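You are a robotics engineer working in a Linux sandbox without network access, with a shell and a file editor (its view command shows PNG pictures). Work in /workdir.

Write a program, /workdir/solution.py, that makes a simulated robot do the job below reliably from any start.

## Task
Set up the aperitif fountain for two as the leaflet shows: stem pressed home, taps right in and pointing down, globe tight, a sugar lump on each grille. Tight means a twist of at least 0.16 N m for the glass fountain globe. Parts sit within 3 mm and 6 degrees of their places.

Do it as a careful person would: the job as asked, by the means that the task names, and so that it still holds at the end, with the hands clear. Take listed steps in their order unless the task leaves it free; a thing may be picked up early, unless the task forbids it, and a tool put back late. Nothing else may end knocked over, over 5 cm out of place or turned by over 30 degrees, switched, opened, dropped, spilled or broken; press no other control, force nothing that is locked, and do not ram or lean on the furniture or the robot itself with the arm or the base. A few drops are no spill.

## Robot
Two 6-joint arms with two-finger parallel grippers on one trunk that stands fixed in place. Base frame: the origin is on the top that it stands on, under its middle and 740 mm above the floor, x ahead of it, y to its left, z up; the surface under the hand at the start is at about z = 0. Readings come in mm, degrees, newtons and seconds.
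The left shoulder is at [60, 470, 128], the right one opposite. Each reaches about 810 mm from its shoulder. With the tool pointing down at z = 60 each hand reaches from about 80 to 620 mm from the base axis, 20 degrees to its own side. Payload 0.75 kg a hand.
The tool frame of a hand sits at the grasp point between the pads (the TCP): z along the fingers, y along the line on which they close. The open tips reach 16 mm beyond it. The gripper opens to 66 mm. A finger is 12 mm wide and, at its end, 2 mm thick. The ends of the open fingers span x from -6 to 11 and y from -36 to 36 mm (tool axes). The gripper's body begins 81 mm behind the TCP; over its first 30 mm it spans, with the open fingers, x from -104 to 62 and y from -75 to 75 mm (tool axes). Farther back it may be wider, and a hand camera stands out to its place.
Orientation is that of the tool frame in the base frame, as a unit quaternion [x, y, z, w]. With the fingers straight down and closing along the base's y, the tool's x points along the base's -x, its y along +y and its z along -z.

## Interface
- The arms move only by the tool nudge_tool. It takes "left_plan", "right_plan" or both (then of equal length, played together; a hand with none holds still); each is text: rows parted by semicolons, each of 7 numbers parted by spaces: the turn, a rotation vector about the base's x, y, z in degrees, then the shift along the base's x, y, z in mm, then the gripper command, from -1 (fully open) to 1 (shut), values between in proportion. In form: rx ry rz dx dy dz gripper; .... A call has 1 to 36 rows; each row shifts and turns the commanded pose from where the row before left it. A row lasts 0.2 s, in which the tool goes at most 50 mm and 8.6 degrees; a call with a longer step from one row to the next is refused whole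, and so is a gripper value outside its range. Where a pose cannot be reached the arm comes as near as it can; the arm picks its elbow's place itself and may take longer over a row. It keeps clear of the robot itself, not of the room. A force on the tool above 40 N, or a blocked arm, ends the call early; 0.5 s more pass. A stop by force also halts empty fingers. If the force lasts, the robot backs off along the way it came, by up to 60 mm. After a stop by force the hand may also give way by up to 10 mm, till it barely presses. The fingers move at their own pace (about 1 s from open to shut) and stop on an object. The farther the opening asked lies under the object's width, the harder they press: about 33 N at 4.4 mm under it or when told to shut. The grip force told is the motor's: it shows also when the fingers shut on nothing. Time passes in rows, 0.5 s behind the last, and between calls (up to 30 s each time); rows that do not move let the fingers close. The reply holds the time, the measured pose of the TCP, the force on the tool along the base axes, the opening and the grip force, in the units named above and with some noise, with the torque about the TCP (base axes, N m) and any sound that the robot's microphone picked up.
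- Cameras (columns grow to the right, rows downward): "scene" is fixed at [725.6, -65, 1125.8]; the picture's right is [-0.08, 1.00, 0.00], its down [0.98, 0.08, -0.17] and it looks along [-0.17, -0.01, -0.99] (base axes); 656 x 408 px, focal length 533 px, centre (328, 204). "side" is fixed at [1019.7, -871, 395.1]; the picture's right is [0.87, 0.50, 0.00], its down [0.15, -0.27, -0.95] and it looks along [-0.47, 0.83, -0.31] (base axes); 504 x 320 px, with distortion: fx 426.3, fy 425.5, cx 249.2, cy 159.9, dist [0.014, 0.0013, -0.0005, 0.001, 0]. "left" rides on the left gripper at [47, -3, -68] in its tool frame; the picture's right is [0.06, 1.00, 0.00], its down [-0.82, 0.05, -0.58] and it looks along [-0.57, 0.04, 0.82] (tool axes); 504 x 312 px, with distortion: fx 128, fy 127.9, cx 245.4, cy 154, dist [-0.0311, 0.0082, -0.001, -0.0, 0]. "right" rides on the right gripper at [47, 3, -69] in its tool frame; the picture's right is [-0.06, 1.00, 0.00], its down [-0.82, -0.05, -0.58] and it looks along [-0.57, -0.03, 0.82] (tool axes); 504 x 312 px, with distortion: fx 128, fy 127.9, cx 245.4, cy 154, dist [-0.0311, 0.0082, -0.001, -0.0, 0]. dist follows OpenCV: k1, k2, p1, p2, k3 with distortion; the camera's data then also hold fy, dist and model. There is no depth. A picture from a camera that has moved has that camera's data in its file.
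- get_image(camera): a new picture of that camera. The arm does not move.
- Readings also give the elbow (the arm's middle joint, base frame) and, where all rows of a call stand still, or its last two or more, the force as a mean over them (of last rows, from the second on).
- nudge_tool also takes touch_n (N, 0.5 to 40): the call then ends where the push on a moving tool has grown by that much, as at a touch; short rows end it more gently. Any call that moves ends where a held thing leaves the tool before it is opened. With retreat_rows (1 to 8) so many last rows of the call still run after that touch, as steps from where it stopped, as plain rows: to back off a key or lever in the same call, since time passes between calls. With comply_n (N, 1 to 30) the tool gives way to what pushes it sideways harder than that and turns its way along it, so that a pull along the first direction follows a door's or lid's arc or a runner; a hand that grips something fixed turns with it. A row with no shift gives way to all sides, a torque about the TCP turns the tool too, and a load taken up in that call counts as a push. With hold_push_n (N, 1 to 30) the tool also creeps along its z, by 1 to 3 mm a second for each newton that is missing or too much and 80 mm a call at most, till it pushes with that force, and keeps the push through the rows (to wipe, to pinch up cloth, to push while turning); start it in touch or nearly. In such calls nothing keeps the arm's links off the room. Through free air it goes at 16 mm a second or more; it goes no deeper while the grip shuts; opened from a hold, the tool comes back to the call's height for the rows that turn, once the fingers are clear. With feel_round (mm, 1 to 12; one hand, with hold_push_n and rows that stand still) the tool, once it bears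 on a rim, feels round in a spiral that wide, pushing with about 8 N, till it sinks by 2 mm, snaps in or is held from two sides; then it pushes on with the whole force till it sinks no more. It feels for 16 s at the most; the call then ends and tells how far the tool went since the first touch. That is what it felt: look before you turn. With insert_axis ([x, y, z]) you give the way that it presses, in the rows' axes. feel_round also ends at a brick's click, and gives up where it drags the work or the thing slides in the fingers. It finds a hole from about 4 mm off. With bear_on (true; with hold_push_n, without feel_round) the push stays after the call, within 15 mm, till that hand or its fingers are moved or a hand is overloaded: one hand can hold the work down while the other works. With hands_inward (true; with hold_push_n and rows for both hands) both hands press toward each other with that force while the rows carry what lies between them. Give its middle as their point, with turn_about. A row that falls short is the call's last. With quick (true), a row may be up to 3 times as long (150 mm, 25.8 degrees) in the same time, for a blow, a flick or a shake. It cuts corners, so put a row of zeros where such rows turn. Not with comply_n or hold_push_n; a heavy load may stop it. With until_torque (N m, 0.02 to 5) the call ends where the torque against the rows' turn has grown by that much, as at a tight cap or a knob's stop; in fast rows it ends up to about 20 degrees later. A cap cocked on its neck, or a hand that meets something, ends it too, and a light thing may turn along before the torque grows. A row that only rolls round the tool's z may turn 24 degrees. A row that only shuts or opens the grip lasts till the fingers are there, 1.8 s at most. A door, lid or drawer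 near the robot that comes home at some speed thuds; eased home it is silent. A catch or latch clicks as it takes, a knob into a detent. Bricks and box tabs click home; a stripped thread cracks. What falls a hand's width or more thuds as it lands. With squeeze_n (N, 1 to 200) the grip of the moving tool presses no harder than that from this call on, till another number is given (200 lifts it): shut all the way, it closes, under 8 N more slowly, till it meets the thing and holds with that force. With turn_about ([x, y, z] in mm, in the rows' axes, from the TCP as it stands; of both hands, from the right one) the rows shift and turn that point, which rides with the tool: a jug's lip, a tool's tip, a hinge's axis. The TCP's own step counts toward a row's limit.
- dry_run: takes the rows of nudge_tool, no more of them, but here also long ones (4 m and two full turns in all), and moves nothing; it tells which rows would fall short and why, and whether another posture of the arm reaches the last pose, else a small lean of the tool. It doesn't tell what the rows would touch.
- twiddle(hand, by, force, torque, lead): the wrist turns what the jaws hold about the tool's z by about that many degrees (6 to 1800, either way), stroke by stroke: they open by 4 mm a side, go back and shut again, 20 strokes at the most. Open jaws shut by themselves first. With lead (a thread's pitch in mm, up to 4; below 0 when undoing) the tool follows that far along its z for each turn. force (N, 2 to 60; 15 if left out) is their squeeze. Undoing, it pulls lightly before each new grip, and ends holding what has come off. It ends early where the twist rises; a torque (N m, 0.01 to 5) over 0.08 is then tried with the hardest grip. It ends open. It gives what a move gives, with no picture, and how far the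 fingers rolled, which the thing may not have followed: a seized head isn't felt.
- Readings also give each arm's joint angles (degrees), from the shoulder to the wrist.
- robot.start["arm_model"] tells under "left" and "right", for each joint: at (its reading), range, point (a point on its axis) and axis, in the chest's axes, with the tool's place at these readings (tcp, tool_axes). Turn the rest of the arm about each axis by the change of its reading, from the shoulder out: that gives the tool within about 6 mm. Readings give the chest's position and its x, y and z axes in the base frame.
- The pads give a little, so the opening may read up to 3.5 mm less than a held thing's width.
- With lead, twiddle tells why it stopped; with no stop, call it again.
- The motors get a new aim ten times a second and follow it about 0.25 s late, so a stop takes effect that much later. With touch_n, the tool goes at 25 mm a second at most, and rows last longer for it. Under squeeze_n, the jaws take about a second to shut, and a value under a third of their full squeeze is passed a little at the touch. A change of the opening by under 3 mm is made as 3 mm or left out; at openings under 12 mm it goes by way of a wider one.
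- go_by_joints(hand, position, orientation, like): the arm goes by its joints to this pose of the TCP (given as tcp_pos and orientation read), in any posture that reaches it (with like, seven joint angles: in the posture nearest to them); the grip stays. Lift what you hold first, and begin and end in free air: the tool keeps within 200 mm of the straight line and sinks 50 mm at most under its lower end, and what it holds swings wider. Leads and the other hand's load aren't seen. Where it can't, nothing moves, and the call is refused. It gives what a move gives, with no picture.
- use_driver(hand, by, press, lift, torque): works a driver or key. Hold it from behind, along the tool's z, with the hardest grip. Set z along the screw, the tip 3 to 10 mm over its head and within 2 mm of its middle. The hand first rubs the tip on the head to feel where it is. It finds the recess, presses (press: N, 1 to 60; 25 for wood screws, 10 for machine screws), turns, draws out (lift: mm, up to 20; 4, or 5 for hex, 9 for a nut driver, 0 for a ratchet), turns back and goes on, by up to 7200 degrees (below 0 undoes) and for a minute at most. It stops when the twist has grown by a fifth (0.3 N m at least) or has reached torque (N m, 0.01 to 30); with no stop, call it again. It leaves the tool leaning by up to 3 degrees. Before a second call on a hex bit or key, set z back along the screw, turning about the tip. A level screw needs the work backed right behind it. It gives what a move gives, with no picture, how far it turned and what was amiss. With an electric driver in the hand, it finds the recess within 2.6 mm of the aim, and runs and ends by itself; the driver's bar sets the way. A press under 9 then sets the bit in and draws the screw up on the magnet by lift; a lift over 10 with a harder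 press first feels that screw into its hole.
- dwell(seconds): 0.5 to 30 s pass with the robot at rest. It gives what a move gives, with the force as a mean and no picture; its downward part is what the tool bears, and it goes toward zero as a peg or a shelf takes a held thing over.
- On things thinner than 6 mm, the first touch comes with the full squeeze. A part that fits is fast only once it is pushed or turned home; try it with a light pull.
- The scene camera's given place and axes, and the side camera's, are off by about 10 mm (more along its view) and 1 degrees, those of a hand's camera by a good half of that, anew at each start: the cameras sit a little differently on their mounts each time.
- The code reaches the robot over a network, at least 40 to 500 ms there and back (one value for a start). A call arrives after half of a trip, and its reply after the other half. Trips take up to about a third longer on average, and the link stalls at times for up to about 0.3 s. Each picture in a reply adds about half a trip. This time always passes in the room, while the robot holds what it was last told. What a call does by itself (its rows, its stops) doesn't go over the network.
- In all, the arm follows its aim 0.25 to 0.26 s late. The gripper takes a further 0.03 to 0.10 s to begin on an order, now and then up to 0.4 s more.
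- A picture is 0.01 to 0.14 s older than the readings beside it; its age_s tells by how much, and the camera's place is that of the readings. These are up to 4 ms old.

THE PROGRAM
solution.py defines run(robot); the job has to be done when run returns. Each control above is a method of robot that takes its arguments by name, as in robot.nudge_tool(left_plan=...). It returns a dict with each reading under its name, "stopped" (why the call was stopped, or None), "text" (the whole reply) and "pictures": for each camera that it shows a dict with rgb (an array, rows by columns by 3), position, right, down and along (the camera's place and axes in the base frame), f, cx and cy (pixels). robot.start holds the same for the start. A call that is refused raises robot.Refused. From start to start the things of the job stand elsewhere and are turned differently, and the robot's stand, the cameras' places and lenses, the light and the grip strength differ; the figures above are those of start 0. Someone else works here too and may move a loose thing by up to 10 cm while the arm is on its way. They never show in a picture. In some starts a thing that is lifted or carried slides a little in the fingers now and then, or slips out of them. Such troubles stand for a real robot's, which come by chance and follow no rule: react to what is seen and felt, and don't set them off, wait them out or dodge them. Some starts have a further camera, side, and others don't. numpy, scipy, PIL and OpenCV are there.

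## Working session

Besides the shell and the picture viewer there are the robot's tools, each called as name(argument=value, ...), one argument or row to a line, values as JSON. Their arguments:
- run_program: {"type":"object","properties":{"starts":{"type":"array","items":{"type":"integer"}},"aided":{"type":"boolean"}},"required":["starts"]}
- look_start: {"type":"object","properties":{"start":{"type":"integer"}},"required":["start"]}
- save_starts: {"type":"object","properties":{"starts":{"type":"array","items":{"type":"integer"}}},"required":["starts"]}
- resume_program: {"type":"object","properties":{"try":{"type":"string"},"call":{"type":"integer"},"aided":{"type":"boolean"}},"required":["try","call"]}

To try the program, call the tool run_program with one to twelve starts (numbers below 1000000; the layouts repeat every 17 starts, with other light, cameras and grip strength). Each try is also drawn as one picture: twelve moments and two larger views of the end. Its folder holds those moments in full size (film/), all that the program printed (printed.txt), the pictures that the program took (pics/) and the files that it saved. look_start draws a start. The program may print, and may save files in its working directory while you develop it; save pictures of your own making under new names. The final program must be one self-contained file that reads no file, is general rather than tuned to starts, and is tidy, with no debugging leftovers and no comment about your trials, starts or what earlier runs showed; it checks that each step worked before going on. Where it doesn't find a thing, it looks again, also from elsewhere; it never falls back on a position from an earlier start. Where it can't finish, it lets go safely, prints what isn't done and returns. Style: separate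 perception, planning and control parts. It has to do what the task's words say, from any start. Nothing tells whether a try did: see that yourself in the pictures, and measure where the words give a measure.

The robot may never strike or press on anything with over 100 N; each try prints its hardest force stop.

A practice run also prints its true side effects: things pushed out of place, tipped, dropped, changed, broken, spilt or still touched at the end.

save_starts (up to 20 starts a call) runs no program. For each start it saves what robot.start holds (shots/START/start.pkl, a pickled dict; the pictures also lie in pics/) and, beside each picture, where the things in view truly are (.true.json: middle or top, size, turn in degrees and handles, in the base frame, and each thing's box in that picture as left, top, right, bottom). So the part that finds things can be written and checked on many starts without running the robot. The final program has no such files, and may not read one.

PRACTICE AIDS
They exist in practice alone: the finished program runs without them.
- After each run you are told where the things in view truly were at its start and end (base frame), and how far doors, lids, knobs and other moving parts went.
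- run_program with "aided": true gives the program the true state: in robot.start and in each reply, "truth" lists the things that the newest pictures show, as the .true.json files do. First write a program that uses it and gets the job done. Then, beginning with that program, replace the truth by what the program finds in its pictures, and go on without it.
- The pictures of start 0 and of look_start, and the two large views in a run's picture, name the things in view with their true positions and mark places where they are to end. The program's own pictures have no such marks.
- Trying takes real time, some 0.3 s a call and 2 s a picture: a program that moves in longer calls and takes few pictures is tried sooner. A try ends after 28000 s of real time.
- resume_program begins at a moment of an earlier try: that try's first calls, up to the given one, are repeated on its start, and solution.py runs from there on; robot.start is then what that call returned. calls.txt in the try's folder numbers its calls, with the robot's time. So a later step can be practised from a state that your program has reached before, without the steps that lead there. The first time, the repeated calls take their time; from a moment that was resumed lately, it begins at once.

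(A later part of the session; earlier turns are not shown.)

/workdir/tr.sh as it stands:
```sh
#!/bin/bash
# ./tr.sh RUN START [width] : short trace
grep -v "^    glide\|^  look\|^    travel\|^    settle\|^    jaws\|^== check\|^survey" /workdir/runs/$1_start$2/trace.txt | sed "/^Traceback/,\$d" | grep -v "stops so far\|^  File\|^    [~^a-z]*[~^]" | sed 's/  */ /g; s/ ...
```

run_program(
  starts=[108,111,113,114,116,118,119,120,121,122,123,124],
  aided=true,
)

```text
start 108: the program ran to its end; ended at 1937 s after 967 calls; force stops 0; side effects: none; picture: runs/038_start108/film.png
truly, at the start (base frame, mm): marble fountain plinth middle [546.0, 56.0, 19.0], turned 6.0 degrees; aperitif glass middle [599.0, -79.0, 49.0], turned 176.0 degrees; sugar grille middle [603.0, -251.0, 16.0], turned 53.0 degrees; sugar lump middle [608.0, -339.0, 14.0], turned 14.0 degrees; brass fountain tap middle [492.0, -205.0, 18.0], turned -44.0 degrees; black tap key middle [505.0, -285.0, 23.0], turned -143.0 degrees; aperitif glass middle [603.0, 259.0, 46.0], turned 69.0 degrees; sugar grille middle [621.0, 448.0, 16.0], turned -24.0 degrees; sugar lump middle [604.0, 527.0, 14.0], turned 116.0 degrees; brass fountain tap middle [503.0, 395.0, 18.0], turned 45.0 degrees; black tap key middle [441.0, 488.0, 23.0], turned -16.0 degrees; fountain stem middle [377.0, 409.0, 19.0], turned -129.0 degrees; glass fountain globe middle [315.0, -177.0, 44.0], turned 114.0 degrees; aperitif fountain leaflet middle [186.0, -1.0, 133.0], turned 89.0 degrees; board with fountain globe middle [512.0, -205.0, 15.0], turned 90.0 degrees; board with fountain stem middle [510.0, 428.0, 15.0], turned 86.0 degrees
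truly, at the end (base frame, mm): marble fountain plinth middle [447.0, 61.0, 19.0], turned 22.0 degrees; aperitif glass middle [381.0, 35.0, 61.0], turned 38.0 degrees; sugar grille middle [382.0, 34.0, 103.0], turned 56.0 degrees; sugar lump middle [382.0, 35.0, 110.0], turned 22.0 degrees; brass fountain tap middle [407.0, 46.0, 159.0], turned -159.0 degrees; black tap key middle [380.0, 36.0, 176.0], turned -160.0 degrees; aperitif glass middle [512.0, 87.0, 61.0], turned 49.0 degrees; sugar grille middle [513.0, 87.0, 103.0], turned -45.0 degrees; sugar lump middle [512.0, 89.0, 110.0], turned 21.0 degrees; brass fountain tap middle [487.0, 76.0, 159.0], turned 20.0 degrees; black tap key middle [514.0, 87.0, 176.0], turned 22.0 degrees; fountain stem middle [447.0, 61.0, 104.0], turned 22.0 degrees; glass fountain globe middle [449.0, 61.0, 228.0], turned -18.0 degrees; striped t-shirt middle [326.0, -476.0, 31.0], its own corners (two of the hem, then the upper outer ends) [[292.0, -448.0, 2.0], [350.0, -459.0, 1.0], [412.0, -444.0, 1.0], [278.0, -513.0, 1.0]], the middle of its top edge [390.0, -495.0, 19.0], 20% lying open; board with fountain stem middle [510.0, 428.0, 15.0], turned 86.0 degrees; board with fountain globe middle [512.0, -205.0, 15.0], turned 90.0 degrees
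Trouble: the glass has turned in the fingers.
The fountain is set up.

start 111: the program ran to its end; ended at 2023 s after 965 calls; force stops 0; side effects: none; picture: runs/038_start111/film.png
truly, at the start (base frame, mm): marble fountain plinth middle [479.0, -17.0, 19.0], turned -10.0 degrees; aperitif glass middle [496.0, -152.0, 49.0], turned 179.0 degrees; sugar grille middle [613.0, -261.0, 16.0], turned 171.0 degrees; sugar lump middle [629.0, -384.0, 14.0], turned 114.0 degrees; brass fountain tap middle [458.0, -356.0, 18.0], turned 50.0 degrees; black tap key middle [596.0, -462.0, 15.0], turned -41.0 degrees; aperitif glass middle [669.0, 196.0, 46.0], turned -110.0 degrees; sugar grille middle [610.0, 338.0, 16.0], turned -100.0 degrees; sugar lump middle [630.0, 415.0, 14.0], turned -138.0 degrees; brass fountain tap middle [530.0, 245.0, 18.0], turned -90.0 degrees; black tap key middle [491.0, 402.0, 23.0], turned -39.0 degrees; fountain stem middle [413.0, 217.0, 20.0], turned 124.0 degrees; glass fountain globe middle [343.0, -304.0, 52.0], turned 147.0 degrees; aperitif fountain leaflet middle [175.0, 90.0, 133.0], turned 88.0 degrees; board with fountain globe middle [506.0, -291.0, 15.0], turned 90.0 degrees; board with fountain stem middle [533.0, 321.0, 15.0], turned 82.0 degrees
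truly, at the end (base frame, mm): marble fountain plinth middle [459.0, 3.0, 19.0], turned -54.0 degrees; aperitif glass middle [500.0, -53.0, 61.0], turned -98.0 degrees; sugar grille middle [500.0, -52.0, 103.0], turned -165.0 degrees; sugar lump middle [500.0, -54.0, 110.0], turned 125.0 degrees; brass fountain tap middle [484.0, -30.0, 159.0], turned -53.0 degrees; black tap key middle [501.0, -53.0, 176.0], turned 126.0 degrees; aperitif glass middle [417.0, 59.0, 61.0], turned 164.0 degrees; sugar grille middle [418.0, 60.0, 103.0], turned 121.0 degrees; sugar lump middle [417.0, 60.0, 110.0], turned 125.0 degrees; brass fountain tap middle [434.0, 37.0, 159.0], turned 127.0 degrees; black tap key middle [417.0, 61.0, 176.0], turned -53.0 degrees; fountain stem middle [459.0, 3.0, 104.0], turned -54.0 degrees; glass fountain globe middle [459.0, 2.0, 228.0], turned -101.0 degrees; striped t-shirt middle [326.0, -576.0, 31.0], its own corners (two of the hem, then the upper outer ends) [[292.0, -548.0, 2.0], [350.0, -559.0, 1.0], [412.0, -544.0, 1.0], [278.0, -613.0, 1.0]], the middle of its top edge [391.0, -595.0, 19.0], 20% lying open; board with fountain globe middle [506.0, -291.0, 15.0], turned 90.0 degrees; board with fountain stem middle [533.0, 321.0, 15.0], turned 82.0 degrees
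Trouble: a thing slipped out of the fingers.
The fountain is set up.

start 113: the program ran to its end; ended at 2386 s after 1155 calls; force stops 0; side effects: none; picture: runs/038_start113/film.png
truly, at the start (base frame, mm): marble fountain plinth middle [502.0, 6.0, 19.0], turned -158.0 degrees; aperitif glass middle [538.0, -162.0, 49.0], turned 147.0 degrees; sugar grille middle [641.0, -291.0, 16.0], turned 124.0 degrees; sugar lump middle [592.0, -372.0, 14.0], turned -178.0 degrees; brass fountain tap middle [551.0, -292.0, 28.0], turned -86.0 degrees; black tap key middle [543.0, -425.0, 23.0], turned -151.0 degrees; aperitif glass middle [704.0, 233.0, 23.0], turned 91.0 degrees; sugar grille middle [596.0, 380.0, 16.0], turned 147.0 degrees; sugar lump middle [534.0, 464.0, 14.0], turned -65.0 degrees; brass fountain tap middle [506.0, 268.0, 18.0], turned -114.0 degrees; black tap key middle [517.0, 351.0, 23.0], turned 160.0 degrees; fountain stem middle [392.0, 234.0, 20.0], turned 116.0 degrees; glass fountain globe middle [284.0, -273.0, 44.0], turned -59.0 degrees; aperitif fountain leaflet middle [180.0, 97.0, 133.0], turned 93.0 degrees; board with fountain stem middle [485.0, 351.0, 15.0], turned 93.0 degrees; board with fountain globe middle [527.0, -302.0, 15.0], turned 94.0 degrees
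truly, at the end (base frame, mm): marble fountain plinth middle [485.0, 24.0, 19.0], turned -115.0 degrees; aperitif glass middle [456.0, -39.0, 61.0], turned 86.0 degrees; sugar grille middle [455.0, -39.0, 103.0], turned 173.0 degrees; sugar lump middle [456.0, -38.0, 110.0], turned -116.0 degrees; brass fountain tap middle [468.0, -14.0, 159.0], turned -113.0 degrees; black tap key middle [457.0, -40.0, 176.0], turned -115.0 degrees; aperitif glass middle [514.0, 87.0, 61.0], turned 34.0 degrees; sugar grille middle [514.0, 88.0, 103.0], turned 135.0 degrees; sugar lump middle [515.0, 90.0, 110.0], turned -115.0 degrees; brass fountain tap middle [503.0, 62.0, 159.0], turned 64.0 degrees; black tap key middle [516.0, 87.0, 176.0], turned -116.0 degrees; fountain stem middle [485.0, 24.0, 104.0], turned 65.0 degrees; glass fountain globe middle [485.0, 25.0, 228.0], turned 64.0 degrees; striped t-shirt middle [326.0, -576.0, 31.0], its own corners (two of the hem, then the upper outer ends) [[292.0, -548.0, 2.0], [350.0, -559.0, 1.0], [412.0, -544.0, 1.0], [278.0, -613.0, 1.0]], the middle of its top edge [391.0, -595.0, 19.0], 20% lying open; board with fountain stem middle [485.0, 351.0, 15.0], turned 92.0 degrees; board with fountain globe middle [527.0, -302.0, 15.0], turned 94.0 degrees
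Trouble: a thing slipped out of the fingers.
Trouble: the grille slipped out of the fingers.
The fountain is set up.

start 114: the program ran to its end; ended at 2122 s after 1029 calls; force stops 0; side effects: none; picture: runs/038_start114/film.png
truly, at the start (base frame, mm): marble fountain plinth middle [499.0, -32.0, 19.0], turned -175.0 degrees; aperitif glass middle [627.0, -194.0, 49.0], turned -14.0 degrees; sugar grille middle [623.0, -322.0, 16.0], turned 89.0 degrees; sugar lump middle [639.0, -411.0, 14.0], turned -80.0 degrees; brass fountain tap middle [517.0, -240.0, 18.0], turned -11.0 degrees; black tap key middle [458.0, -419.0, 23.0], turned 175.0 degrees; aperitif glass middle [465.0, 358.0, 49.0], turned -2.0 degrees; sugar grille middle [655.0, 286.0, 16.0], turned 174.0 degrees; sugar lump middle [626.0, 366.0, 14.0], turned 86.0 degrees; brass fountain tap middle [530.0, 172.0, 17.0], turned 63.0 degrees; black tap key middle [604.0, 455.0, 15.0], turned -119.0 degrees; fountain stem middle [409.0, 262.0, 20.0], turned 140.0 degrees; glass fountain globe middle [356.0, -319.0, 52.0], turned -6.0 degrees; aperitif fountain leaflet middle [177.0, 62.0, 133.0], turned 85.0 degrees; board with fountain globe middle [528.0, -321.0, 15.0], turned 89.0 degrees
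truly, at the end (base frame, mm): marble fountain plinth middle [435.0, -54.0, 19.0], turned 152.0 degrees; aperitif glass middle [497.0, -87.0, 61.0], turned 81.0 degrees; sugar grille middle [497.0, -87.0, 103.0], turned 108.0 degrees; sugar lump middle [496.0, -86.0, 110.0], turned -28.0 degrees; brass fountain tap middle [473.0, -73.0, 159.0], turned -27.0 degrees; black tap key middle [498.0, -86.0, 176.0], turned 156.0 degrees; aperitif glass middle [373.0, -22.0, 61.0], turned -118.0 degrees; sugar grille middle [374.0, -23.0, 103.0], turned -169.0 degrees; sugar lump middle [373.0, -23.0, 110.0], turned 152.0 degrees; brass fountain tap middle [397.0, -36.0, 159.0], turned 155.0 degrees; black tap key middle [371.0, -24.0, 176.0], turned -25.0 degrees; fountain stem middle [435.0, -54.0, 104.0], turned -26.0 degrees; glass fountain globe middle [434.0, -53.0, 228.0], turned 143.0 degrees; striped t-shirt middle [326.0, -576.0, 31.0], its own corners (two of the hem, then the upper outer ends) [[292.0, -548.0, 2.0], [350.0, -559.0, 1.0], [412.0, -544.0, 1.0], [278.0, -613.0, 1.0]], the middle of its top edge [390.0, -595.0, 19.0], 20% lying open; board with fountain globe middle [528.0, -321.0, 15.0], turned 89.0 degrees; board with fountain stem middle [526.0, 288.0, 15.0], turned 86.0 degrees
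The fountain is set up.

start 116: the program ran to its end; ended at 2598 s after 1023 calls; force stops 0; side effects: none; picture: runs/038_start116/film.png
truly, at the start (base frame, mm): marble fountain plinth middle [545.0, 4.0, 19.0], turned -135.0 degrees; aperitif glass middle [555.0, -186.0, 49.0], turned 76.0 degrees; sugar grille middle [658.0, -357.0, 14.0], turned 88.0 degrees; sugar lump middle [574.0, -441.0, 14.0], turned -130.0 degrees; brass fountain tap middle [538.0, -322.0, 24.0], turned 99.0 degrees; black tap key middle [633.0, -437.0, 23.0], turned -8.0 degrees; aperitif glass middle [549.0, 213.0, 49.0], turned 33.0 degrees; sugar grille middle [609.0, 299.0, 16.0], turned -66.0 degrees; sugar lump middle [617.0, 447.0, 14.0], turned 96.0 degrees; brass fountain tap middle [509.0, 306.0, 18.0], turned 167.0 degrees; black tap key middle [524.0, 385.0, 23.0], turned -52.0 degrees; fountain stem middle [391.0, 283.0, 23.0], turned -134.0 degrees; glass fountain globe middle [414.0, -226.0, 60.0], turned -42.0 degrees; aperitif fountain leaflet middle [184.0, 92.0, 133.0], turned 90.0 degrees; board with fountain globe middle [519.0, -304.0, 15.0], turned 84.0 degrees; board with fountain stem middle [486.0, 329.0, 15.0], turned 87.0 degrees
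truly, at the end (base frame, mm): marble fountain plinth middle [504.0, 23.0, 19.0], turned -105.0 degrees; aperitif glass middle [486.0, -44.0, 61.0], turned 91.0 degrees; sugar grille middle [486.0, -44.0, 103.0], turned 112.0 degrees; sugar lump middle [484.0, -44.0, 110.0], turned 75.0 degrees; brass fountain tap middle [491.0, -17.0, 159.0], turned -109.0 degrees; black tap key middle [481.0, -44.0, 176.0], turned -112.0 degrees; aperitif glass middle [523.0, 90.0, 61.0], turned -68.0 degrees; sugar grille middle [522.0, 90.0, 103.0], turned 175.0 degrees; sugar lump middle [521.0, 90.0, 110.0], turned 74.0 degrees; brass fountain tap middle [517.0, 63.0, 159.0], turned 72.0 degrees; black tap key middle [526.0, 90.0, 176.0], turned -107.0 degrees; fountain stem middle [504.0, 23.0, 104.0], turned 73.0 degrees; glass fountain globe middle [505.0, 24.0, 228.0], turned 33.0 degrees; striped t-shirt middle [326.0, -576.0, 31.0], its own corners (two of the hem, then the upper outer ends) [[292.0, -548.0, 2.0], [350.0, -559.0, 1.0], [412.0, -544.0, 1.0], [278.0, -613.0, 1.0]], the middle of its top edge [391.0, -595.0, 19.0], 20% lying open; board with fountain stem middle [486.0, 330.0, 15.0], turned 87.0 degrees; board with fountain globe middle [519.0, -304.0, 15.0], turned 84.0 degrees
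The fountain is set up.

start 118: the program ran to its end; ended at 2827 s after 1261 calls; force stops 0; side effects: none; picture: runs/038_start118/film.png
truly, at the start (base frame, mm): marble fountain plinth middle [534.0, -16.0, 19.0], turned -170.0 degrees; aperitif glass middle [640.0, -202.0, 49.0], turned -115.0 degrees; sugar grille middle [606.0, -333.0, 16.0], turned 98.0 degrees; sugar lump middle [640.0, -447.0, 12.0], turned -10.0 degrees; brass fountain tap middle [548.0, -245.0, 18.0], turned -21.0 degrees; black tap key middle [568.0, -484.0, 8.0], turned -158.0 degrees; aperitif glass middle [607.0, 469.0, 45.0], turned -115.0 degrees; sugar grille middle [655.0, 271.0, 16.0], turned 4.0 degrees; sugar lump middle [657.0, 377.0, 14.0], turned -64.0 degrees; brass fountain tap middle [523.0, 307.0, 18.0], turned 146.0 degrees; black tap key middle [470.0, 429.0, 23.0], turned -130.0 degrees; fountain stem middle [469.0, 161.0, 19.0], turned -117.0 degrees; glass fountain globe middle [437.0, -238.0, 60.0], turned 102.0 degrees; striped t-shirt middle [326.0, -576.0, 31.0], its own corners (two of the hem, then the upper outer ends) [[292.0, -548.0, 2.0], [350.0, -559.0, 1.0], [412.0, -544.0, 1.0], [278.0, -613.0, 1.0]], the middle of its top edge [391.0, -595.0, 19.0], 20% lying open; aperitif fountain leaflet middle [176.0, 93.0, 133.0], turned 92.0 degrees; board with fountain stem middle [528.0, 301.0, 15.0], turned 91.0 degrees
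truly, at the end (base frame, mm): marble fountain plinth middle [487.0, -10.0, 19.0], turned 105.0 degrees; aperitif glass middle [506.0, -77.0, 61.0], turned -42.0 degrees; sugar grille middle [507.0, -77.0, 103.0], turned 100.0 degrees; sugar lump middle [507.0, -77.0, 110.0], turned 106.0 degrees; brass fountain tap middle [498.0, -51.0, 159.0], turned -74.0 degrees; black tap key middle [506.0, -78.0, 176.0], turned -71.0 degrees; aperitif glass middle [469.0, 57.0, 61.0], turned -158.0 degrees; sugar grille middle [470.0, 57.0, 103.0], turned -37.0 degrees; sugar lump middle [470.0, 57.0, 110.0], turned -74.0 degrees; brass fountain tap middle [477.0, 31.0, 159.0], turned 104.0 degrees; black tap key middle [470.0, 58.0, 176.0], turned -75.0 degrees; fountain stem middle [487.0, -10.0, 104.0], turned 105.0 degrees; glass fountain globe middle [487.0, -12.0, 228.0], turned -89.0 degrees; striped t-shirt middle [326.0, -576.0, 31.0], its own corners (two of the hem, then the upper outer ends) [[292.0, -548.0, 2.0], [350.0, -559.0, 1.0], [412.0, -544.0, 1.0], [278.0, -613.0, 1.0]], the middle of its top edge [391.0, -595.0, 19.0], 20% lying open; board with fountain globe middle [505.0, -308.0, 15.0], turned 87.0 degrees; board with fountain stem middle [529.0, 301.0, 15.0], turned 91.0 degrees
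Trouble: the right hand cannot reach that far.
The fountain is set up.

start 119: the program ran to its end; ended at 2822 s after 1280 calls; force stops 0; side effects: none; picture: runs/038_start119/film.png
truly, at the start (base frame, mm): marble fountain plinth middle [503.0, -35.0, 19.0], turned 3.0 degrees; aperitif glass middle [577.0, -513.0, 45.0], turned -8.0 degrees; sugar grille middle [628.0, -313.0, 16.0], turned 164.0 degrees; sugar lump middle [620.0, -410.0, 14.0], turned 123.0 degrees; brass fountain tap middle [546.0, -332.0, 28.0], turned -100.0 degrees; black tap key middle [439.0, -380.0, 23.0], turned -89.0 degrees; aperitif glass middle [520.0, 124.0, 49.0], turned 52.0 degrees; sugar grille middle [648.0, 263.0, 16.0], turned 133.0 degrees; sugar lump middle [617.0, 410.0, 10.0], turned 39.0 degrees; brass fountain tap middle [561.0, 256.0, 18.0], turned 51.0 degrees; black tap key middle [432.0, 319.0, 23.0], turned 96.0 degrees; fountain stem middle [457.0, 271.0, 23.0], turned 65.0 degrees; glass fountain globe middle [331.0, -225.0, 43.0], turned -145.0 degrees; aperitif fountain leaflet middle [185.0, 53.0, 133.0], turned 85.0 degrees; board with fountain globe middle [520.0, -335.0, 15.0], turned 80.0 degrees; board with fountain stem middle [519.0, 253.0, 15.0], turned 88.0 degrees
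truly, at the end (base frame, mm): marble fountain plinth middle [443.0, -58.0, 19.0], turned -27.0 degrees; aperitif glass middle [505.0, -91.0, 61.0], turned 11.0 degrees; sugar grille middle [504.0, -91.0, 103.0], turned -150.0 degrees; sugar lump middle [505.0, -89.0, 110.0], turned -27.0 degrees; brass fountain tap middle [481.0, -77.0, 159.0], turned -27.0 degrees; black tap key middle [506.0, -90.0, 176.0], turned 153.0 degrees; aperitif glass middle [381.0, -26.0, 61.0], turned 24.0 degrees; sugar grille middle [381.0, -27.0, 103.0], turned 90.0 degrees; sugar lump middle [380.0, -28.0, 110.0], turned -28.0 degrees; brass fountain tap middle [405.0, -40.0, 159.0], turned 154.0 degrees; black tap key middle [379.0, -27.0, 176.0], turned -28.0 degrees; fountain stem middle [443.0, -58.0, 104.0], turned -25.0 degrees; glass fountain globe middle [442.0, -57.0, 228.0], turned 151.0 degrees; striped t-shirt middle [326.0, -626.0, 31.0], its own corners (two of the hem, then the upper outer ends) [[292.0, -598.0, 2.0], [350.0, -609.0, 1.0], [412.0, -594.0, 1.0], [278.0, -663.0, 1.0]], the middle of its top edge [390.0, -645.0, 19.0], 20% lying open; board with fountain globe middle [520.0, -335.0, 15.0], turned 80.0 degrees; board with fountain stem middle [519.0, 253.0, 15.0], turned 88.0 degrees
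Trouble: the tap does not go in.
The fountain is set up.

start 120: the program ran to its end; ended at 2148 s after 970 calls; force stops 0; side effects: none; picture: runs/038_start120/film.png
truly, at the start (base frame, mm): marble fountain plinth middle [471.0, -81.0, 19.0], turned -163.0 degrees; aperitif glass middle [643.0, -234.0, 49.0], turned 56.0 degrees; sugar grille middle [654.0, -476.0, 16.0], turned 126.0 degrees; sugar lump middle [573.0, -494.0, 14.0], turned 40.0 degrees; brass fountain tap middle [545.0, -421.0, 18.0], turned -175.0 degrees; black tap key middle [409.0, -442.0, 23.0], turned -176.0 degrees; aperitif glass middle [662.0, 139.0, 46.0], turned -93.0 degrees; sugar grille middle [595.0, 298.0, 16.0], turned 170.0 degrees; sugar lump middle [633.0, 357.0, 14.0], turned -133.0 degrees; brass fountain tap middle [524.0, 248.0, 18.0], turned 93.0 degrees; black tap key middle [587.0, 366.0, 23.0], turned -85.0 degrees; fountain stem middle [402.0, 153.0, 20.0], turned -179.0 degrees; glass fountain globe middle [468.0, -272.0, 60.0], turned 168.0 degrees; aperitif fountain leaflet middle [184.0, -23.0, 133.0], turned 96.0 degrees; striped t-shirt middle [326.0, -626.0, 31.0], its own corners (two of the hem, then the upper outer ends) [[292.0, -598.0, 2.0], [350.0, -609.0, 1.0], [412.0, -594.0, 1.0], [278.0, -663.0, 1.0]], the middle of its top edge [391.0, -645.0, 19.0], 20% lying open; board with fountain stem middle [524.0, 253.0, 15.0], turned 82.0 degrees
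truly, at the end (base frame, mm): marble fountain plinth middle [451.0, -61.0, 19.0], turned 152.0 degrees; aperitif glass middle [513.0, -93.0, 61.0], turned 85.0 degrees; sugar grille middle [513.0, -94.0, 103.0], turned -114.0 degrees; sugar lump middle [513.0, -94.0, 110.0], turned 153.0 degrees; brass fountain tap middle [489.0, -81.0, 159.0], turned -27.0 degrees; black tap key middle [514.0, -94.0, 176.0], turned 147.0 degrees; aperitif glass middle [390.0, -28.0, 61.0], turned 148.0 degrees; sugar grille middle [390.0, -28.0, 103.0], turned 163.0 degrees; sugar lump middle [389.0, -29.0, 110.0], turned 152.0 degrees; brass fountain tap middle [413.0, -43.0, 159.0], turned 155.0 degrees; black tap key middle [388.0, -32.0, 176.0], turned -29.0 degrees; fountain stem middle [451.0, -61.0, 104.0], turned -26.0 degrees; glass fountain globe middle [451.0, -63.0, 228.0], turned -80.0 degrees; striped t-shirt middle [326.0, -626.0, 31.0], its own corners (two of the hem, then the upper outer ends) [[292.0, -598.0, 2.0], [350.0, -609.0, 1.0], [412.0, -594.0, 1.0], [278.0, -663.0, 1.0]], the middle of its top edge [391.0, -645.0, 19.0], 20% lying open; board with fountain globe middle [526.0, -360.0, 15.0], turned 91.0 degrees; board with fountain stem middle [524.0, 253.0, 15.0], turned 82.0 degrees
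The fountain is set up.

start 121: the program ran to its end; ended at 2419 s after 1119 calls; force stops 0; side effects: fountain globe is still touched; picture: runs/038_start121/film.png
truly, at the start (base frame, mm): marble fountain plinth middle [533.0, -24.0, 19.0], turned -144.0 degrees; aperitif glass middle [542.0, -211.0, 49.0], turned 144.0 degrees; sugar grille middle [641.0, -307.0, 16.0], turned -99.0 degrees; sugar lump middle [580.0, -426.0, 14.0], turned 151.0 degrees; brass fountain tap middle [558.0, -352.0, 18.0], turned 135.0 degrees; black tap key middle [493.0, -433.0, 23.0], turned -171.0 degrees; aperitif glass middle [604.0, 467.0, 46.0], turned -137.0 degrees; sugar grille middle [605.0, 276.0, 16.0], turned 3.0 degrees; sugar lump middle [607.0, 390.0, 14.0], turned 90.0 degrees; brass fountain tap middle [462.0, 368.0, 18.0], turned -58.0 degrees; black tap key middle [660.0, 359.0, 15.0], turned 16.0 degrees; fountain stem middle [361.0, 328.0, 19.0], turned -93.0 degrees; glass fountain globe middle [412.0, -268.0, 60.0], turned 82.0 degrees; aperitif fountain leaflet middle [167.0, -105.0, 133.0], turned 88.0 degrees; board with fountain globe middle [537.0, -311.0, 15.0], turned 90.0 degrees; board with fountain stem middle [512.0, 305.0, 15.0], turned 90.0 degrees
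truly, at the end (base frame, mm): marble fountain plinth middle [508.0, -6.0, 19.0], turned -101.0 degrees; aperitif glass middle [496.0, -74.0, 61.0], turned -130.0 degrees; sugar grille middle [495.0, -75.0, 103.0], turned -1.0 degrees; sugar lump middle [495.0, -75.0, 110.0], turned -100.0 degrees; brass fountain tap middle [500.0, -48.0, 159.0], turned -101.0 degrees; black tap key middle [495.0, -76.0, 176.0], turned 79.0 degrees; aperitif glass middle [521.0, 62.0, 61.0], turned -150.0 degrees; sugar grille middle [522.0, 62.0, 103.0], turned -82.0 degrees; sugar lump middle [521.0, 64.0, 110.0], turned 80.0 degrees; brass fountain tap middle [517.0, 36.0, 159.0], turned 78.0 degrees; black tap key middle [523.0, 64.0, 175.0], turned 77.0 degrees; fountain stem middle [508.0, -6.0, 104.0], turned 79.0 degrees; glass fountain globe middle [511.0, 3.0, 263.0], turned -110.0 degrees; board with fountain stem middle [512.0, 305.0, 15.0], turned 90.0 degrees; aperitif fountain leaflet middle [167.0, -105.0, 133.0], turned 88.0 degrees; board with fountain globe middle [537.0, -311.0, 15.0], turned 90.0 degrees
Trouble: the grille is not where it was.
Trouble: the left hand cannot reach that far.
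Trouble: the left hand cannot reach that far.
Trouble: the tap does not go in.
Trouble: the globe has turned in the fingers.
Trouble: the right hand cannot reach that far.
Trouble: the globe has turned in the fingers.
Trouble: the globe has turned in the fingers.
Trouble: the globe has turned in the fingers.
Trouble: the globe has turned in the fingers.

start 122: the program ran to its end; ended at 2254 s after 1070 calls; force stops 0; side effects: none; picture: runs/038_start122/film.png
truly, at the start (base frame, mm): marble fountain plinth middle [447.0, 36.0, 19.0], turned -12.0 degrees; aperitif glass middle [512.0, -185.0, 49.0], turned 60.0 degrees; sugar grille middle [639.0, -171.0, 16.0], turned 79.0 degrees; sugar lump middle [595.0, -369.0, 14.0], turned 131.0 degrees; brass fountain tap middle [537.0, -297.0, 28.0], turned -90.0 degrees; black tap key middle [516.0, -478.0, 8.0], turned -10.0 degrees; aperitif glass middle [493.0, 183.0, 49.0], turned 4.0 degrees; sugar grille middle [618.0, 289.0, 16.0], turned 176.0 degrees; sugar lump middle [589.0, 454.0, 11.0], turned 140.0 degrees; brass fountain tap middle [484.0, 411.0, 18.0], turned -60.0 degrees; black tap key middle [577.0, 334.0, 16.0], turned 103.0 degrees; fountain stem middle [404.0, 315.0, 20.0], turned 100.0 degrees; glass fountain globe middle [391.0, -180.0, 60.0], turned 124.0 degrees; aperitif fountain leaflet middle [193.0, -32.0, 133.0], turned 91.0 degrees; board with fountain globe middle [512.0, -305.0, 15.0], turned 90.0 degrees; board with fountain stem middle [514.0, 305.0, 15.0], turned 87.0 degrees
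truly, at the end (base frame, mm): marble fountain plinth middle [431.0, 18.0, 19.0], turned -41.0 degrees; aperitif glass middle [485.0, -28.0, 61.0], turned 69.0 degrees; sugar grille middle [484.0, -28.0, 103.0], turned 106.0 degrees; sugar lump middle [484.0, -27.0, 110.0], turned 140.0 degrees; brass fountain tap middle [464.0, -9.0, 159.0], turned -39.0 degrees; black tap key middle [487.0, -26.0, 176.0], turned 140.0 degrees; aperitif glass middle [378.0, 64.0, 61.0], turned -35.0 degrees; sugar grille middle [378.0, 64.0, 103.0], turned 141.0 degrees; sugar lump middle [379.0, 63.0, 110.0], turned 140.0 degrees; brass fountain tap middle [399.0, 45.0, 159.0], turned 139.0 degrees; black tap key middle [377.0, 64.0, 176.0], turned -39.0 degrees; fountain stem middle [431.0, 18.0, 104.0], turned -40.0 degrees; glass fountain globe middle [430.0, 18.0, 228.0], turned 158.0 degrees; striped t-shirt middle [326.0, -576.0, 31.0], its own corners (two of the hem, then the upper outer ends) [[292.0, -548.0, 2.0], [350.0, -559.0, 1.0], [412.0, -544.0, 1.0], [278.0, -613.0, 1.0]], the middle of its top edge [390.0, -595.0, 19.0], 20% lying open; board with fountain globe middle [512.0, -305.0, 15.0], turned 90.0 degrees; board with fountain stem middle [517.0, 304.0, 15.0], turned 87.0 degrees
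Trouble: the fingers did not get hold of the stem as planned.
Trouble: the left hand cannot reach that far.
The fountain is set up.

start 123: the program ran to its end; ended at 2091 s after 977 calls; force stops 0; side effects: none; picture: runs/038_start123/film.png
truly, at the start (base frame, mm): marble fountain plinth middle [491.0, -7.0, 19.0], turned 20.0 degrees; aperitif glass middle [517.0, -180.0, 49.0], turned -59.0 degrees; sugar grille middle [625.0, -291.0, 16.0], turned 61.0 degrees; sugar lump middle [642.0, -359.0, 14.0], turned 40.0 degrees; brass fountain tap middle [508.0, -281.0, 18.0], turned -109.0 degrees; black tap key middle [383.0, -359.0, 23.0], turned -83.0 degrees; aperitif glass middle [545.0, 195.0, 49.0], turned -131.0 degrees; sugar grille middle [657.0, 278.0, 16.0], turned 90.0 degrees; sugar lump middle [635.0, 421.0, 14.0], turned -34.0 degrees; brass fountain tap middle [510.0, 326.0, 24.0], turned 168.0 degrees; black tap key middle [472.0, 402.0, 23.0], turned 79.0 degrees; fountain stem middle [411.0, 326.0, 19.0], turned -109.0 degrees; glass fountain globe middle [272.0, -266.0, 46.0], turned -100.0 degrees; aperitif fountain leaflet middle [165.0, 37.0, 133.0], turned 90.0 degrees; striped t-shirt middle [326.0, -576.0, 31.0], its own corners (two of the hem, then the upper outer ends) [[292.0, -548.0, 2.0], [350.0, -559.0, 1.0], [412.0, -544.0, 1.0], [278.0, -613.0, 1.0]], the middle of its top edge [391.0, -595.0, 19.0], 20% lying open; board with fountain stem middle [524.0, 300.0, 15.0], turned 89.0 degrees
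truly, at the end (base frame, mm): marble fountain plinth middle [473.0, 16.0, 19.0], turned 48.0 degrees; aperitif glass middle [427.0, -35.0, 61.0], turned -40.0 degrees; sugar grille middle [428.0, -35.0, 103.0], turned 23.0 degrees; sugar lump middle [428.0, -35.0, 110.0], turned 49.0 degrees; brass fountain tap middle [446.0, -16.0, 159.0], turned -129.0 degrees; black tap key middle [429.0, -39.0, 176.0], turned 51.0 degrees; aperitif glass middle [520.0, 70.0, 61.0], turned 126.0 degrees; sugar grille middle [520.0, 70.0, 103.0], turned 79.0 degrees; sugar lump middle [521.0, 70.0, 110.0], turned -132.0 degrees; brass fountain tap middle [501.0, 48.0, 159.0], turned 49.0 degrees; black tap key middle [520.0, 70.0, 176.0], turned 49.0 degrees; fountain stem middle [473.0, 16.0, 104.0], turned 49.0 degrees; glass fountain globe middle [472.0, 16.0, 228.0], turned -152.0 degrees; striped t-shirt middle [326.0, -576.0, 31.0], its own corners (two of the hem, then the upper outer ends) [[292.0, -548.0, 2.0], [350.0, -559.0, 1.0], [412.0, -544.0, 1.0], [278.0, -613.0, 1.0]], the middle of its top edge [391.0, -595.0, 19.0], 20% lying open; board with fountain stem middle [524.0, 300.0, 15.0], turned 89.0 degrees; board with fountain globe middle [513.0, -293.0, 15.0], turned 88.0 degrees
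The fountain is set up.

start 124: the program ran to its end; ended at 5055 s after 2551 calls; force stops 1, the hardest at 40 N; side effects: fountain globe broken; picture: runs/038_start124/film.png
truly, at the start (base frame, mm): marble fountain plinth middle [534.0, 84.0, 19.0], turned 15.0 degrees; aperitif glass middle [356.0, -52.0, 45.0], turned 99.0 degrees; sugar grille middle [643.0, -242.0, 16.0], turned 15.0 degrees; sugar lump middle [596.0, -334.0, 14.0], turned -88.0 degrees; brass fountain tap middle [486.0, -288.0, 18.0], turned -45.0 degrees; black tap key middle [483.0, -144.0, 23.0], turned -129.0 degrees; aperitif glass middle [610.0, 265.0, 49.0], turned -18.0 degrees; sugar grille middle [655.0, 358.0, 14.0], turned -77.0 degrees; sugar lump middle [586.0, 424.0, 14.0], turned -42.0 degrees; brass fountain tap middle [518.0, 377.0, 18.0], turned -112.0 degrees; black tap key middle [396.0, 252.0, 15.0], turned -7.0 degrees; fountain stem middle [374.0, 320.0, 19.0], turned -123.0 degrees; glass fountain globe middle [278.0, -172.0, 44.0], turned 52.0 degrees; board with fountain globe middle [514.0, -199.0, 15.0], turned 92.0 degrees; aperitif fountain leaflet middle [178.0, 139.0, 133.0], turned 89.0 degrees; striped t-shirt middle [326.0, -476.0, 31.0], its own corners (two of the hem, then the upper outer ends) [[292.0, -448.0, 2.0], [350.0, -459.0, 1.0], [412.0, -444.0, 1.0], [278.0, -513.0, 1.0]], the middle of its top edge [390.0, -495.0, 19.0], 20% lying open
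truly, at the end (base frame, mm): marble fountain plinth middle [416.0, 95.0, 19.0], turned 32.0 degrees; aperitif glass middle [357.0, 59.0, 61.0], turned 26.0 degrees; sugar grille middle [357.0, 58.0, 103.0], turned 126.0 degrees; sugar lump middle [357.0, 57.0, 110.0], turned -148.0 degrees; brass fountain tap middle [379.0, 73.0, 159.0], turned -150.0 degrees; black tap key middle [355.0, 59.0, 176.0], turned 33.0 degrees; aperitif glass middle [476.0, 131.0, 61.0], turned -38.0 degrees; sugar grille middle [476.0, 131.0, 103.0], turned -171.0 degrees; sugar lump middle [476.0, 128.0, 110.0], turned -150.0 degrees; brass fountain tap middle [452.0, 117.0, 159.0], turned 33.0 degrees; black tap key middle [476.0, 132.0, 176.0], turned 15.0 degrees; fountain stem middle [416.0, 95.0, 104.0], turned 31.0 degrees; glass fountain globe middle [-10256.0, 2028.0, -60741.0], turned 120.0 degrees; aperitif fountain leaflet middle [178.0, 139.0, 133.0], turned 89.0 degrees; board with fountain globe middle [514.0, -199.0, 15.0], turned 92.0 degrees; board with fountain stem middle [526.0, 402.0, 15.0], turned 93.0 degrees
Trouble: the fingers did not get hold of the stem as planned.
Trouble: the fingers did not get hold of the stem as planned.
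Trouble: the fingers did not get hold of the stem as planned.
Trouble: the globe did not get tight.
Trouble: the globe did not get tight.
Trouble: the globe did not get tight.
Trouble: the globe did not get tight.
```

```bash
cd /workdir; ls runs/038_start116; ls runs/038_start116/film | head -20; ./tr.sh 038 124 200 | awk '/choose stem/ && !s {s=1} s' | head -24; echo ...; ./tr.sh 038 124 230 | awk '/choose globe/ && !s {s=1} s' | cut -c1-210 | head -70
```

```text
calls.txt
ck
film
film.png
log.pkl
ov
pics
printed.txt
solution.py
st
trace.txt
00_0s.png
01_73s.png
02_152s.png
03_250s.png
04_399s.png
05_622s.png
06_866s.png
07_1134s.png
08_1398s.png
09_1722s.png
10_2121s.png
11_2598s.png
choose stem left cost 1.26 width 14.40 tilt 79.92 xup 0.98
!!!! Trouble: the fingers did not get hold of the stem as planned.
 fit 66 stem True 0.50 [386, 321, 19] -118 95 est [383.94 324.54 18.76] -118.16 94.73
 fit 66 tap True None [533, 374, 18] -109 15 est [514.13 381.83 35.71] -76.25 167.61
 fit 66 key True 0.66 [399, 245, 15] -12 0 est [397.31 250.66 13.78] 166.38 9.25
choose stem left cost 0.82 width 14.40 tilt 70.02 xup 0.94
!!!! Trouble: the fingers did not get hold of the stem as planned.
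 fit 88 stem True 0.52 [396, 320, 19] -119 95 est [392.94 324.71 20.13] -118.79 95.44
 fit 88 tap True 0.48 [533, 374, 18] -109 15 est [531.96 378.53 18.36] -110.26 15.49
 fit 88 key True 0.52 [399, 245, 15] -12 0 est [397.36 249.57 13.57] 167.56 1.01
choose stem left cost 1.43 width 14.40 tilt 80.04 xup 0.98
!!!! Trouble: the fingers did not get hold of the stem as planned.
 fit 110 stem True 0.56 [396, 320, 19] -119 95 est [392.42 324.35 20.96] -118.82 95.14
 fit 110 tap True 0.37 [533, 374, 18] -109 15 est [533.11 377.76 18.3 ] -111.62 13.81
 fit 110 key True 0.36 [399, 245, 15] -12 0 est [399.54 246.91 16.23] 169.51 16.18
choose stem left cost 1.56 width 14.40 tilt 60.10 xup 0.87
lifted 123 stem [-0.3 0.9 -1.2 -0.3 0.3 -0.8] 0.48 [397, 321, 59] -118 95 est [393.7 325.29 59.65] -118.06 95.27
 measured 131 [419, 93, 137] 32 0 est [417.19 95.76 138.73] 31.77 0.16
 measured 135 [417, 94, 125] 32 0 est [415.56 97.35 125.76] 33.14 0.35
 pressed 142 left -0.20 push 0 
 # 149 ['heard: snap']
 pressed 149 left 13.30 push 15 snap
home 149 [-0.19 -1.14 -0.7 -0.18 -0.15 -0.26] True
inside 149 [-0.19 -1.14 -0.7 -0.18 -0.15 -0.26]
...
choose globe right cost 0 width 56 tilt 90.06 xup 1.00
lifted 775 globe [ 0.8 1.1 0.4 -0.5 -0.2 0. ] 0.80 [278, -174, 87] 52 103 est [ 277.09 -172.36 87.72] 77.83 103.00
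 measured 781 [417, 96, 248] 87 0 est [415.24 97.08 248.6 ] 31.35 0.20
 measured 785 [417, 95, 244] 87 0 est [414.76 96.89 244.72] 31.58 0.06
 pressed 789 left -0.28 push 0 
 pressed 791 left 11.17 push 1.50 
home 791 [-0.53 0.57 6.17 0.61 -0.24 0.03] False
 measured 794 [416, 96, 234] 87 0 est [413.95 97.3 234.42] 31.74 0.20
inside 794 [-0.34 -0.19 5.93 0.06 -0.17 -0.05]
stroke 798 [0.18 0.15 0.13] gap 53.90 h 5.15 [416, 96, 234] 87 [416, 95, 19] 32.00
CONFIRM 803 globe False [-0.1 -0.1 5.8 0.1 -0.1 0. ] [417, 96, 234] 60 0 plinth [416, 95, 19] 31.00
 # 823 ['heard: crash']
stroke 825 [0.12 0.1 0.04 0.13 0.14 0.2 0.22 0.77 0.04 0.19 0.08 0.07 0.07] gap 66 h 6.01 [417, 96, 234] 60 [416, 95, 19] 31.00
stroke 845 [0.1 0.05 0.08 0.03 0.01 0.02 0.02 0.02 0.06 0.08 0.09 0.07 0.08] gap 0 h 6.02 [-10256, 2028, -60741] 120 [416, 95, 19] 32.00
stroke 865 [ 0.04 0.08 0.04 0.07 0.03 0.03 0.02 0.03 -0.01 0.03 0.09 0.08 0.06] gap 0 h 6.02 [-10256, 2028, -60741] 120 [416, 95, 19] 32.00
stroke 888 [0.09 0.09 0.06 0.07 0. 0.04 0.03 0.01 0. 0.01 0.06 0.06 0.04] gap 0.70 h 6.03 [-10256, 2028, -60741] 120 [416, 95, 19] 32.00
stroke 908 [0.09 0.05 0.04 0.08 0.04 0.05 0.03 0.01 0.09 0.06 0.08 0.05 0.05] gap 0 h 6.04 [-10256, 2028, -60741] 120 [416, 95, 19] 32.00
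stroke 929 [ 0.09 0.03 0.08 0.01 0.03 -0.02 0.03 0.03 0.04 0.03 0.06 0.07 0.07] gap 0 h 6.04 [-10256, 2028, -60741] 120 [416, 95, 19] 32.00
stroke 950 [ 0.04 0.08 0.08 0.07 0.03 0.01 -0.01 0.05 0.07 0.07 0.07 0.08 0.08] gap 0 h 6.05 [-10256, 2028, -60741] 120 [416, 95, 19] 32.00
stroke 973 [ 0.07 0.06 0.04 0.05 0.03 -0.02 0. 0.07 0.06 0.06 0.06 0.11 0.06] gap 0 h 6.05 [-10256, 2028, -60741] 120 [416, 95, 19] 32.00
stroke 993 [0.08 0.06 0.06 0.07 0.04 0.03 0.01 0.03 0.02 0.03 0.07 0.05 0.11] gap 0 h 6.06 [-10256, 2028, -60741] 120 [416, 95, 19] 32.00
stroke 1013 [ 0.09 0.09 0.05 0.08 0.05 -0.04 0.04 0. 0.05 0.05 0.08 0.08 0.1 ] gap 0 h 6.06 [-10256, 2028, -60741] 120 [416, 95, 19] 32.00
stroke 1034 [0.08 0.06 0.08 0.06 0.03 0. 0.04 0.08 0.05 0.06 0.04 0.08 0.05] gap 0 h 6.07 [-10256, 2028, -60741] 120 [416, 95, 19] 32.00
stroke 1055 [ 0.08 0.08 0.06 0.07 0.04 -0.01 0.02 0.04 0.08 0.1 0.02 0.08 0.12] gap 0 h 6.07 [-10256, 2028, -60741] 120 [416, 95, 19] 32.00
stroke 1075 [ 0.06 0.06 0.07 0.05 0.03 -0.02 -0.02 0.04 0.01 0.05 0.08 0.07 0.11] gap 0 h 6.07 [-10256, 2028, -60741] 120 [416, 95, 19] 32.00
stroke 1095 [0.06 0.06 0.07 0.06 0.06 0.03 0. 0.07 0.07 0.08 0.08 0.06 0.11] gap 0 h 6.08 [-10256, 2028, -60741] 120 [416, 95, 19] 32.00
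stroke 1116 [ 0.09 0.06 0.07 0.07 0.01 0.04 -0.01 0. 0.07 0.09 0.04 0.01 0.05] gap 0 h 6.08 [-10256, 2028, -60741] 120 [416, 95, 19] 32.00
stroke 1137 [0.09 0.05 0.06 0.08 0.01 0.01 0.01 0.02 0.03 0.04 0.1 0.01 0.04] gap 0.90 h 6.08 [-10256, 2028, -60741] 120 [416, 95, 19] 32.00
stroke 1160 [ 0.07 0.07 0.05 0.06 0.05 0.04 -0.02 0.02 0.06 0.09 0.08 0.11 0.09] gap 0 h 6.09 [-10256, 2028, -60741] 120 [416, 95, 19] 32.00
stroke 1182 [0.05 0.05 0.07 0.03 0.02 0.01 0.03 0.06 0.05 0.04 0.06 0.06 0.08] gap 0 h 6.09 [-10256, 2028, -60741] 120 [416, 95, 19] 32.00
stroke 1203 [ 0.06 0.09 0.06 0.03 0.01 -0.02 -0.01 0.04 0.05 0.03 0.09 0.11 0.11] gap 0 h 6.09 [-10256, 2028, -60741] 120 [416, 95, 19] 32.00
stroke 1226 [ 0.07 0.08 -0.02 0.05 0.03 -0.02 0. 0.01 0.06 0.08 0.07 0.06 0.05] gap 0 h 6.09 [-10256, 2028, -60741] 120 [416, 95, 19] 32.00
!!!! Trouble: the globe did not get tight.
stroke 1255 [ 0.07 0.09 0.08 0.09 0.03 -0.01 0.02 0.04 0.03 0.05 0.06 0.09 0.07] gap 65.50 h 6.09 [-10256, 2028, -60741] 120 [416, 95, 19] 32.00
stroke 1276 [ 0.09 0.05 0.07 0.04 0.02 0.01 0. 0.06 -0.05 0.04 0.09 0.07 0.09] gap 0 h 6.09 [-10256, 2028, -60741] 120 [416, 95, 19] 32.00
stroke 1296 [ 0.12 0.04 0.07 0.07 0.03 -0.03 0.03 0.04 0.05 0.04 0.07 0.11 0.08] gap 0 h 6.09 [-10256, 2028, -60741] 120 [416, 95, 19] 32.00
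stroke 1317 [ 0.08 0.09 0.05 0.05 0.06 -0.01 -0.01 -0.01 0.05 0.06 0.08 0.05 0.06] gap 0 h 6.09 [-10256, 2028, -60741] 120 [416, 95, 19] 32.00
stroke 1340 [ 0.08 0.08 0.06 0.05 0. -0.01 0.03 0.05 0.03 0.09 0.09 0.1 0.08] gap 0 h 6.09 [-10256, 2028, -60741] 120 [416, 95, 19] 32.00
stroke 1361 [0.1 0.07 0.06 0.06 0.02 0. 0. 0.05 0.04 0.06 0.08 0.08 0.07] gap 0 h 6.09 [-10256, 2028, -60741] 120 [416, 95, 19] 32.00
stroke 1383 [0.07 0.08 0.06 0.03 0.04 0.01 0.04 0.05 0.07 0.04 0.07 0.04 0.06] gap 0 h 6.09 [-10256, 2028, -60741] 120 [416, 95, 19] 32.00
stroke 1404 [0.1 0.05 0.07 0.05 0.05 0.04 0.03 0.08 0.05 0.06 0.08 0.07 0.07] gap 0 h 6.09 [-10256, 2028, -60741] 120 [416, 95, 19] 32.00
stroke 1425 [0.09 0.08 0.06 0.06 0.02 0. 0.02 0.02 0.08 0.07 0.08 0.08 0.07] gap 0 h 6.09 [-10256, 2028, -60741] 120 [416, 95, 19] 32.00
stroke 1447 [0.05 0.06 0.04 0.02 0.01 0. 0.02 0.05 0.03 0.06 0.07 0.05 0.05] gap 0 h 6.09 [-10256, 2028, -60741] 120 [416, 95, 19] 32.00
stroke 1468 [0.07 0.08 0.07 0.07 0.03 0.05 0.02 0.02 0.05 0.07 0.1 0.06 0.07] gap 0 h 6.08 [-10256, 2028, -60741] 120 [416, 95, 19] 32.00
stroke 1489 [0.11 0.05 0.08 0.07 0.03 0.01 0.02 0.03 0.02 0.05 0.08 0.12 0.09] gap 0 h 6.08 [-10256, 2028, -60741] 120 [416, 95, 19] 32.00
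stroke 1511 [0.04 0.06 0.02 0.05 0.02 0.02 0.04 0.01 0.02 0.05 0.07 0.08 0.06] gap 0 h 6.08 [-10256, 2028, -60741] 120 [416, 95, 19] 32.00
stroke 1532 [0.07 0.09 0.08 0.06 0.04 0.01 0.1 0.05 0.05 0.07 0.07 0.13 0.08] gap 0 h 6.08 [-10256, 2028, -60741] 120 [416, 95, 19] 32.00
stroke 1554 [0.06 0.04 0.07 0.04 0.02 0.01 0.01 0.05 0.05 0.03 0.07 0.09 0.11] gap 0 h 6.08 [-10256, 2028, -60741] 120 [416, 95, 19] 32.00
stroke 1575 [0.05 0.06 0.09 0.05 0.06 0.01 0.04 0.03 0.07 0.05 0.03 0.1 0.09] gap 0 h 6.08 [-10256, 2028, -60741] 120 [416, 95, 19] 32.00
stroke 1598 [ 0.03 0.09 0.08 0.03 0.05 -0.01 0.04 0.04 0.04 0. 0.07 0.1 0.07] gap 0 h 6.08 [-10256, 2028, -60741] 120 [416, 95, 19] 32.00
stroke 1619 [0.06 0.11 0.03 0.05 0.03 0.01 0.01 0.05 0.04 0.04 0.08 0.07 0.08] gap 0 h 6.08 [-10256, 2028, -60741] 120 [416, 95, 19] 32.00
stroke 1640 [ 0.08 0.06 0.08 0.07 0.08 0.03 -0.02 0.05 0.02 0.06 0.07 0.1 0.13] gap 0 h 6.08 [-10256, 2028, -60741] 120 [416, 95, 19] 32.00
stroke 1663 [ 0.09 0.1 0.05 0.01 0.03 -0.02 -0.02 0.06 0.04 0.08 0.09 0.07 0.11] gap 0 h 6.08 [-10256, 2028, -60741] 120 [416, 95, 19] 32.00
!!!! Trouble: the globe did not get tight.
stroke 1694 [0.08 0.07 0.01 0.05 0. 0.01 0.01 0.02 0.01 0.06 0.08 0.05 0.05] gap 65.60 h 6.08 [-10256, 2028, -60741] 120 [416, 95, 19] 32.00
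stroke 1716 [ 0.07 0.07 0.05 0.08 0.06 -0.03 0.03 0.07 0.03 0.05 0.05 0.03 0.1 ] gap 0 h 6.08 [-10256, 2028, -60741] 120 [416, 95, 19] 32.00
stroke 1737 [ 0.07 0.08 0.09 0.1 0.05 -0.02 0. 0.05 0.09 0.06 0.04 0.12 0.08] gap 0 h 6.08 [-10256, 2028, -60741] 120 [416, 95, 19] 32.00
stroke 1758 [0.12 0.06 0.04 0.06 0.02 0.03 0.04 0.04 0.04 0.09 0.08 0.05 0.07] gap 0 h 6.08 [-10256, 2028, -60741] 120 [416, 95, 19] 32.00
stroke 1779 [ 0.06 0.06 0.08 0.03 0.03 -0.03 0.02 -0.02 0.03 0.06 0.09 0.06 0.06] gap 0 h 6.08 [-10256, 2028, -60741] 120 [416, 95, 19] 32.00
stroke 1802 [ 0.11 0.09 0.05 0.03 0.03 0. 0.04 0.03 0.05 -0.01 0.06 0.08 0.05] gap 0 h 6.08 [-10256, 2028, -60741] 120 [416, 95, 19] 32.00
stroke 1823 [ 0.08 0.06 0.09 0.07 0.02 -0.04 0.01 0.03 0.04 0.09 0.06 0.05 0.08] gap 0 h 6.08 [-10256, 2028, -60741] 120 [416, 95, 19] 32.00
stroke 1845 [ 0.06 0.06 0.06 0.1 -0.01 -0.02 0.02 0.01 0.02 0.04 0.09 0.07 0.1 ] gap 0 h 6.09 [-10256, 2028, -60741] 120 [416, 95, 19] 32.00
stroke 1866 [0.04 0.09 0.08 0.03 0.03 0.02 0.01 0.04 0.02 0.1 0.05 0.07 0.09] gap 0 h 6.09 [-10256, 2028, -60741] 120 [416, 95, 19] 32.00
stroke 1888 [ 0.1 0.04 0.09 0.06 0.03 -0.03 0.01 0.02 0.04 0.07 0.08 0.05 0.11] gap 0 h 6.09 [-10256, 2028, -60741] 120 [416, 95, 19] 32.00
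stroke 1910 [ 0.07 0.08 0.06 0.05 -0.01 0. 0.02 0.08 0.04 0.09 0.06 0.08 -0.06] gap 0 h 6.09 [-10256, 2028, -60741] 120 [416, 95, 19] 32.00
stroke 1931 [0.06 0.07 0.06 0.04 0.04 0.03 0.01 0.06 0. 0.07 0.07 0.07 0.08] gap 0 h 6.09 [-10256, 2028, -60741] 120 [416, 95, 19] 32.00
stroke 1952 [ 0.07 0.07 0.02 -0.01 0.05 0.01 0.01 0.01 0.05 0.06 0.07 0.08 0.07] gap 0 h 6.09 [-10256, 2028, -60741] 120 [416, 95, 19] 32.00
stroke 1973 [ 0.11 0.08 0.05 0.07 0.06 -0.02 0.01 0.02 0.05 0.01 0.07 0.11 0.06] gap 0 h 6.09 [-10256, 2028, -60741] 120 [416, 95, 19] 32.00
stroke 1995 [ 0.1 0.08 0.03 0.04 0.05 -0.01 0.03 0.03 0.09 0.06 0.05 0.07 0.09] gap 0 h 6.09 [-10256, 2028, -60741] 120 [416, 95, 19] 32.00
stroke 2016 [0.11 0.06 0.06 0.04 0.05 0.02 0. 0.04 0.03 0.03 0.06 0.1 0.03] gap 0 h 6.09 [-10256, 2028, -60741] 120 [416, 95, 19] 32.00
```

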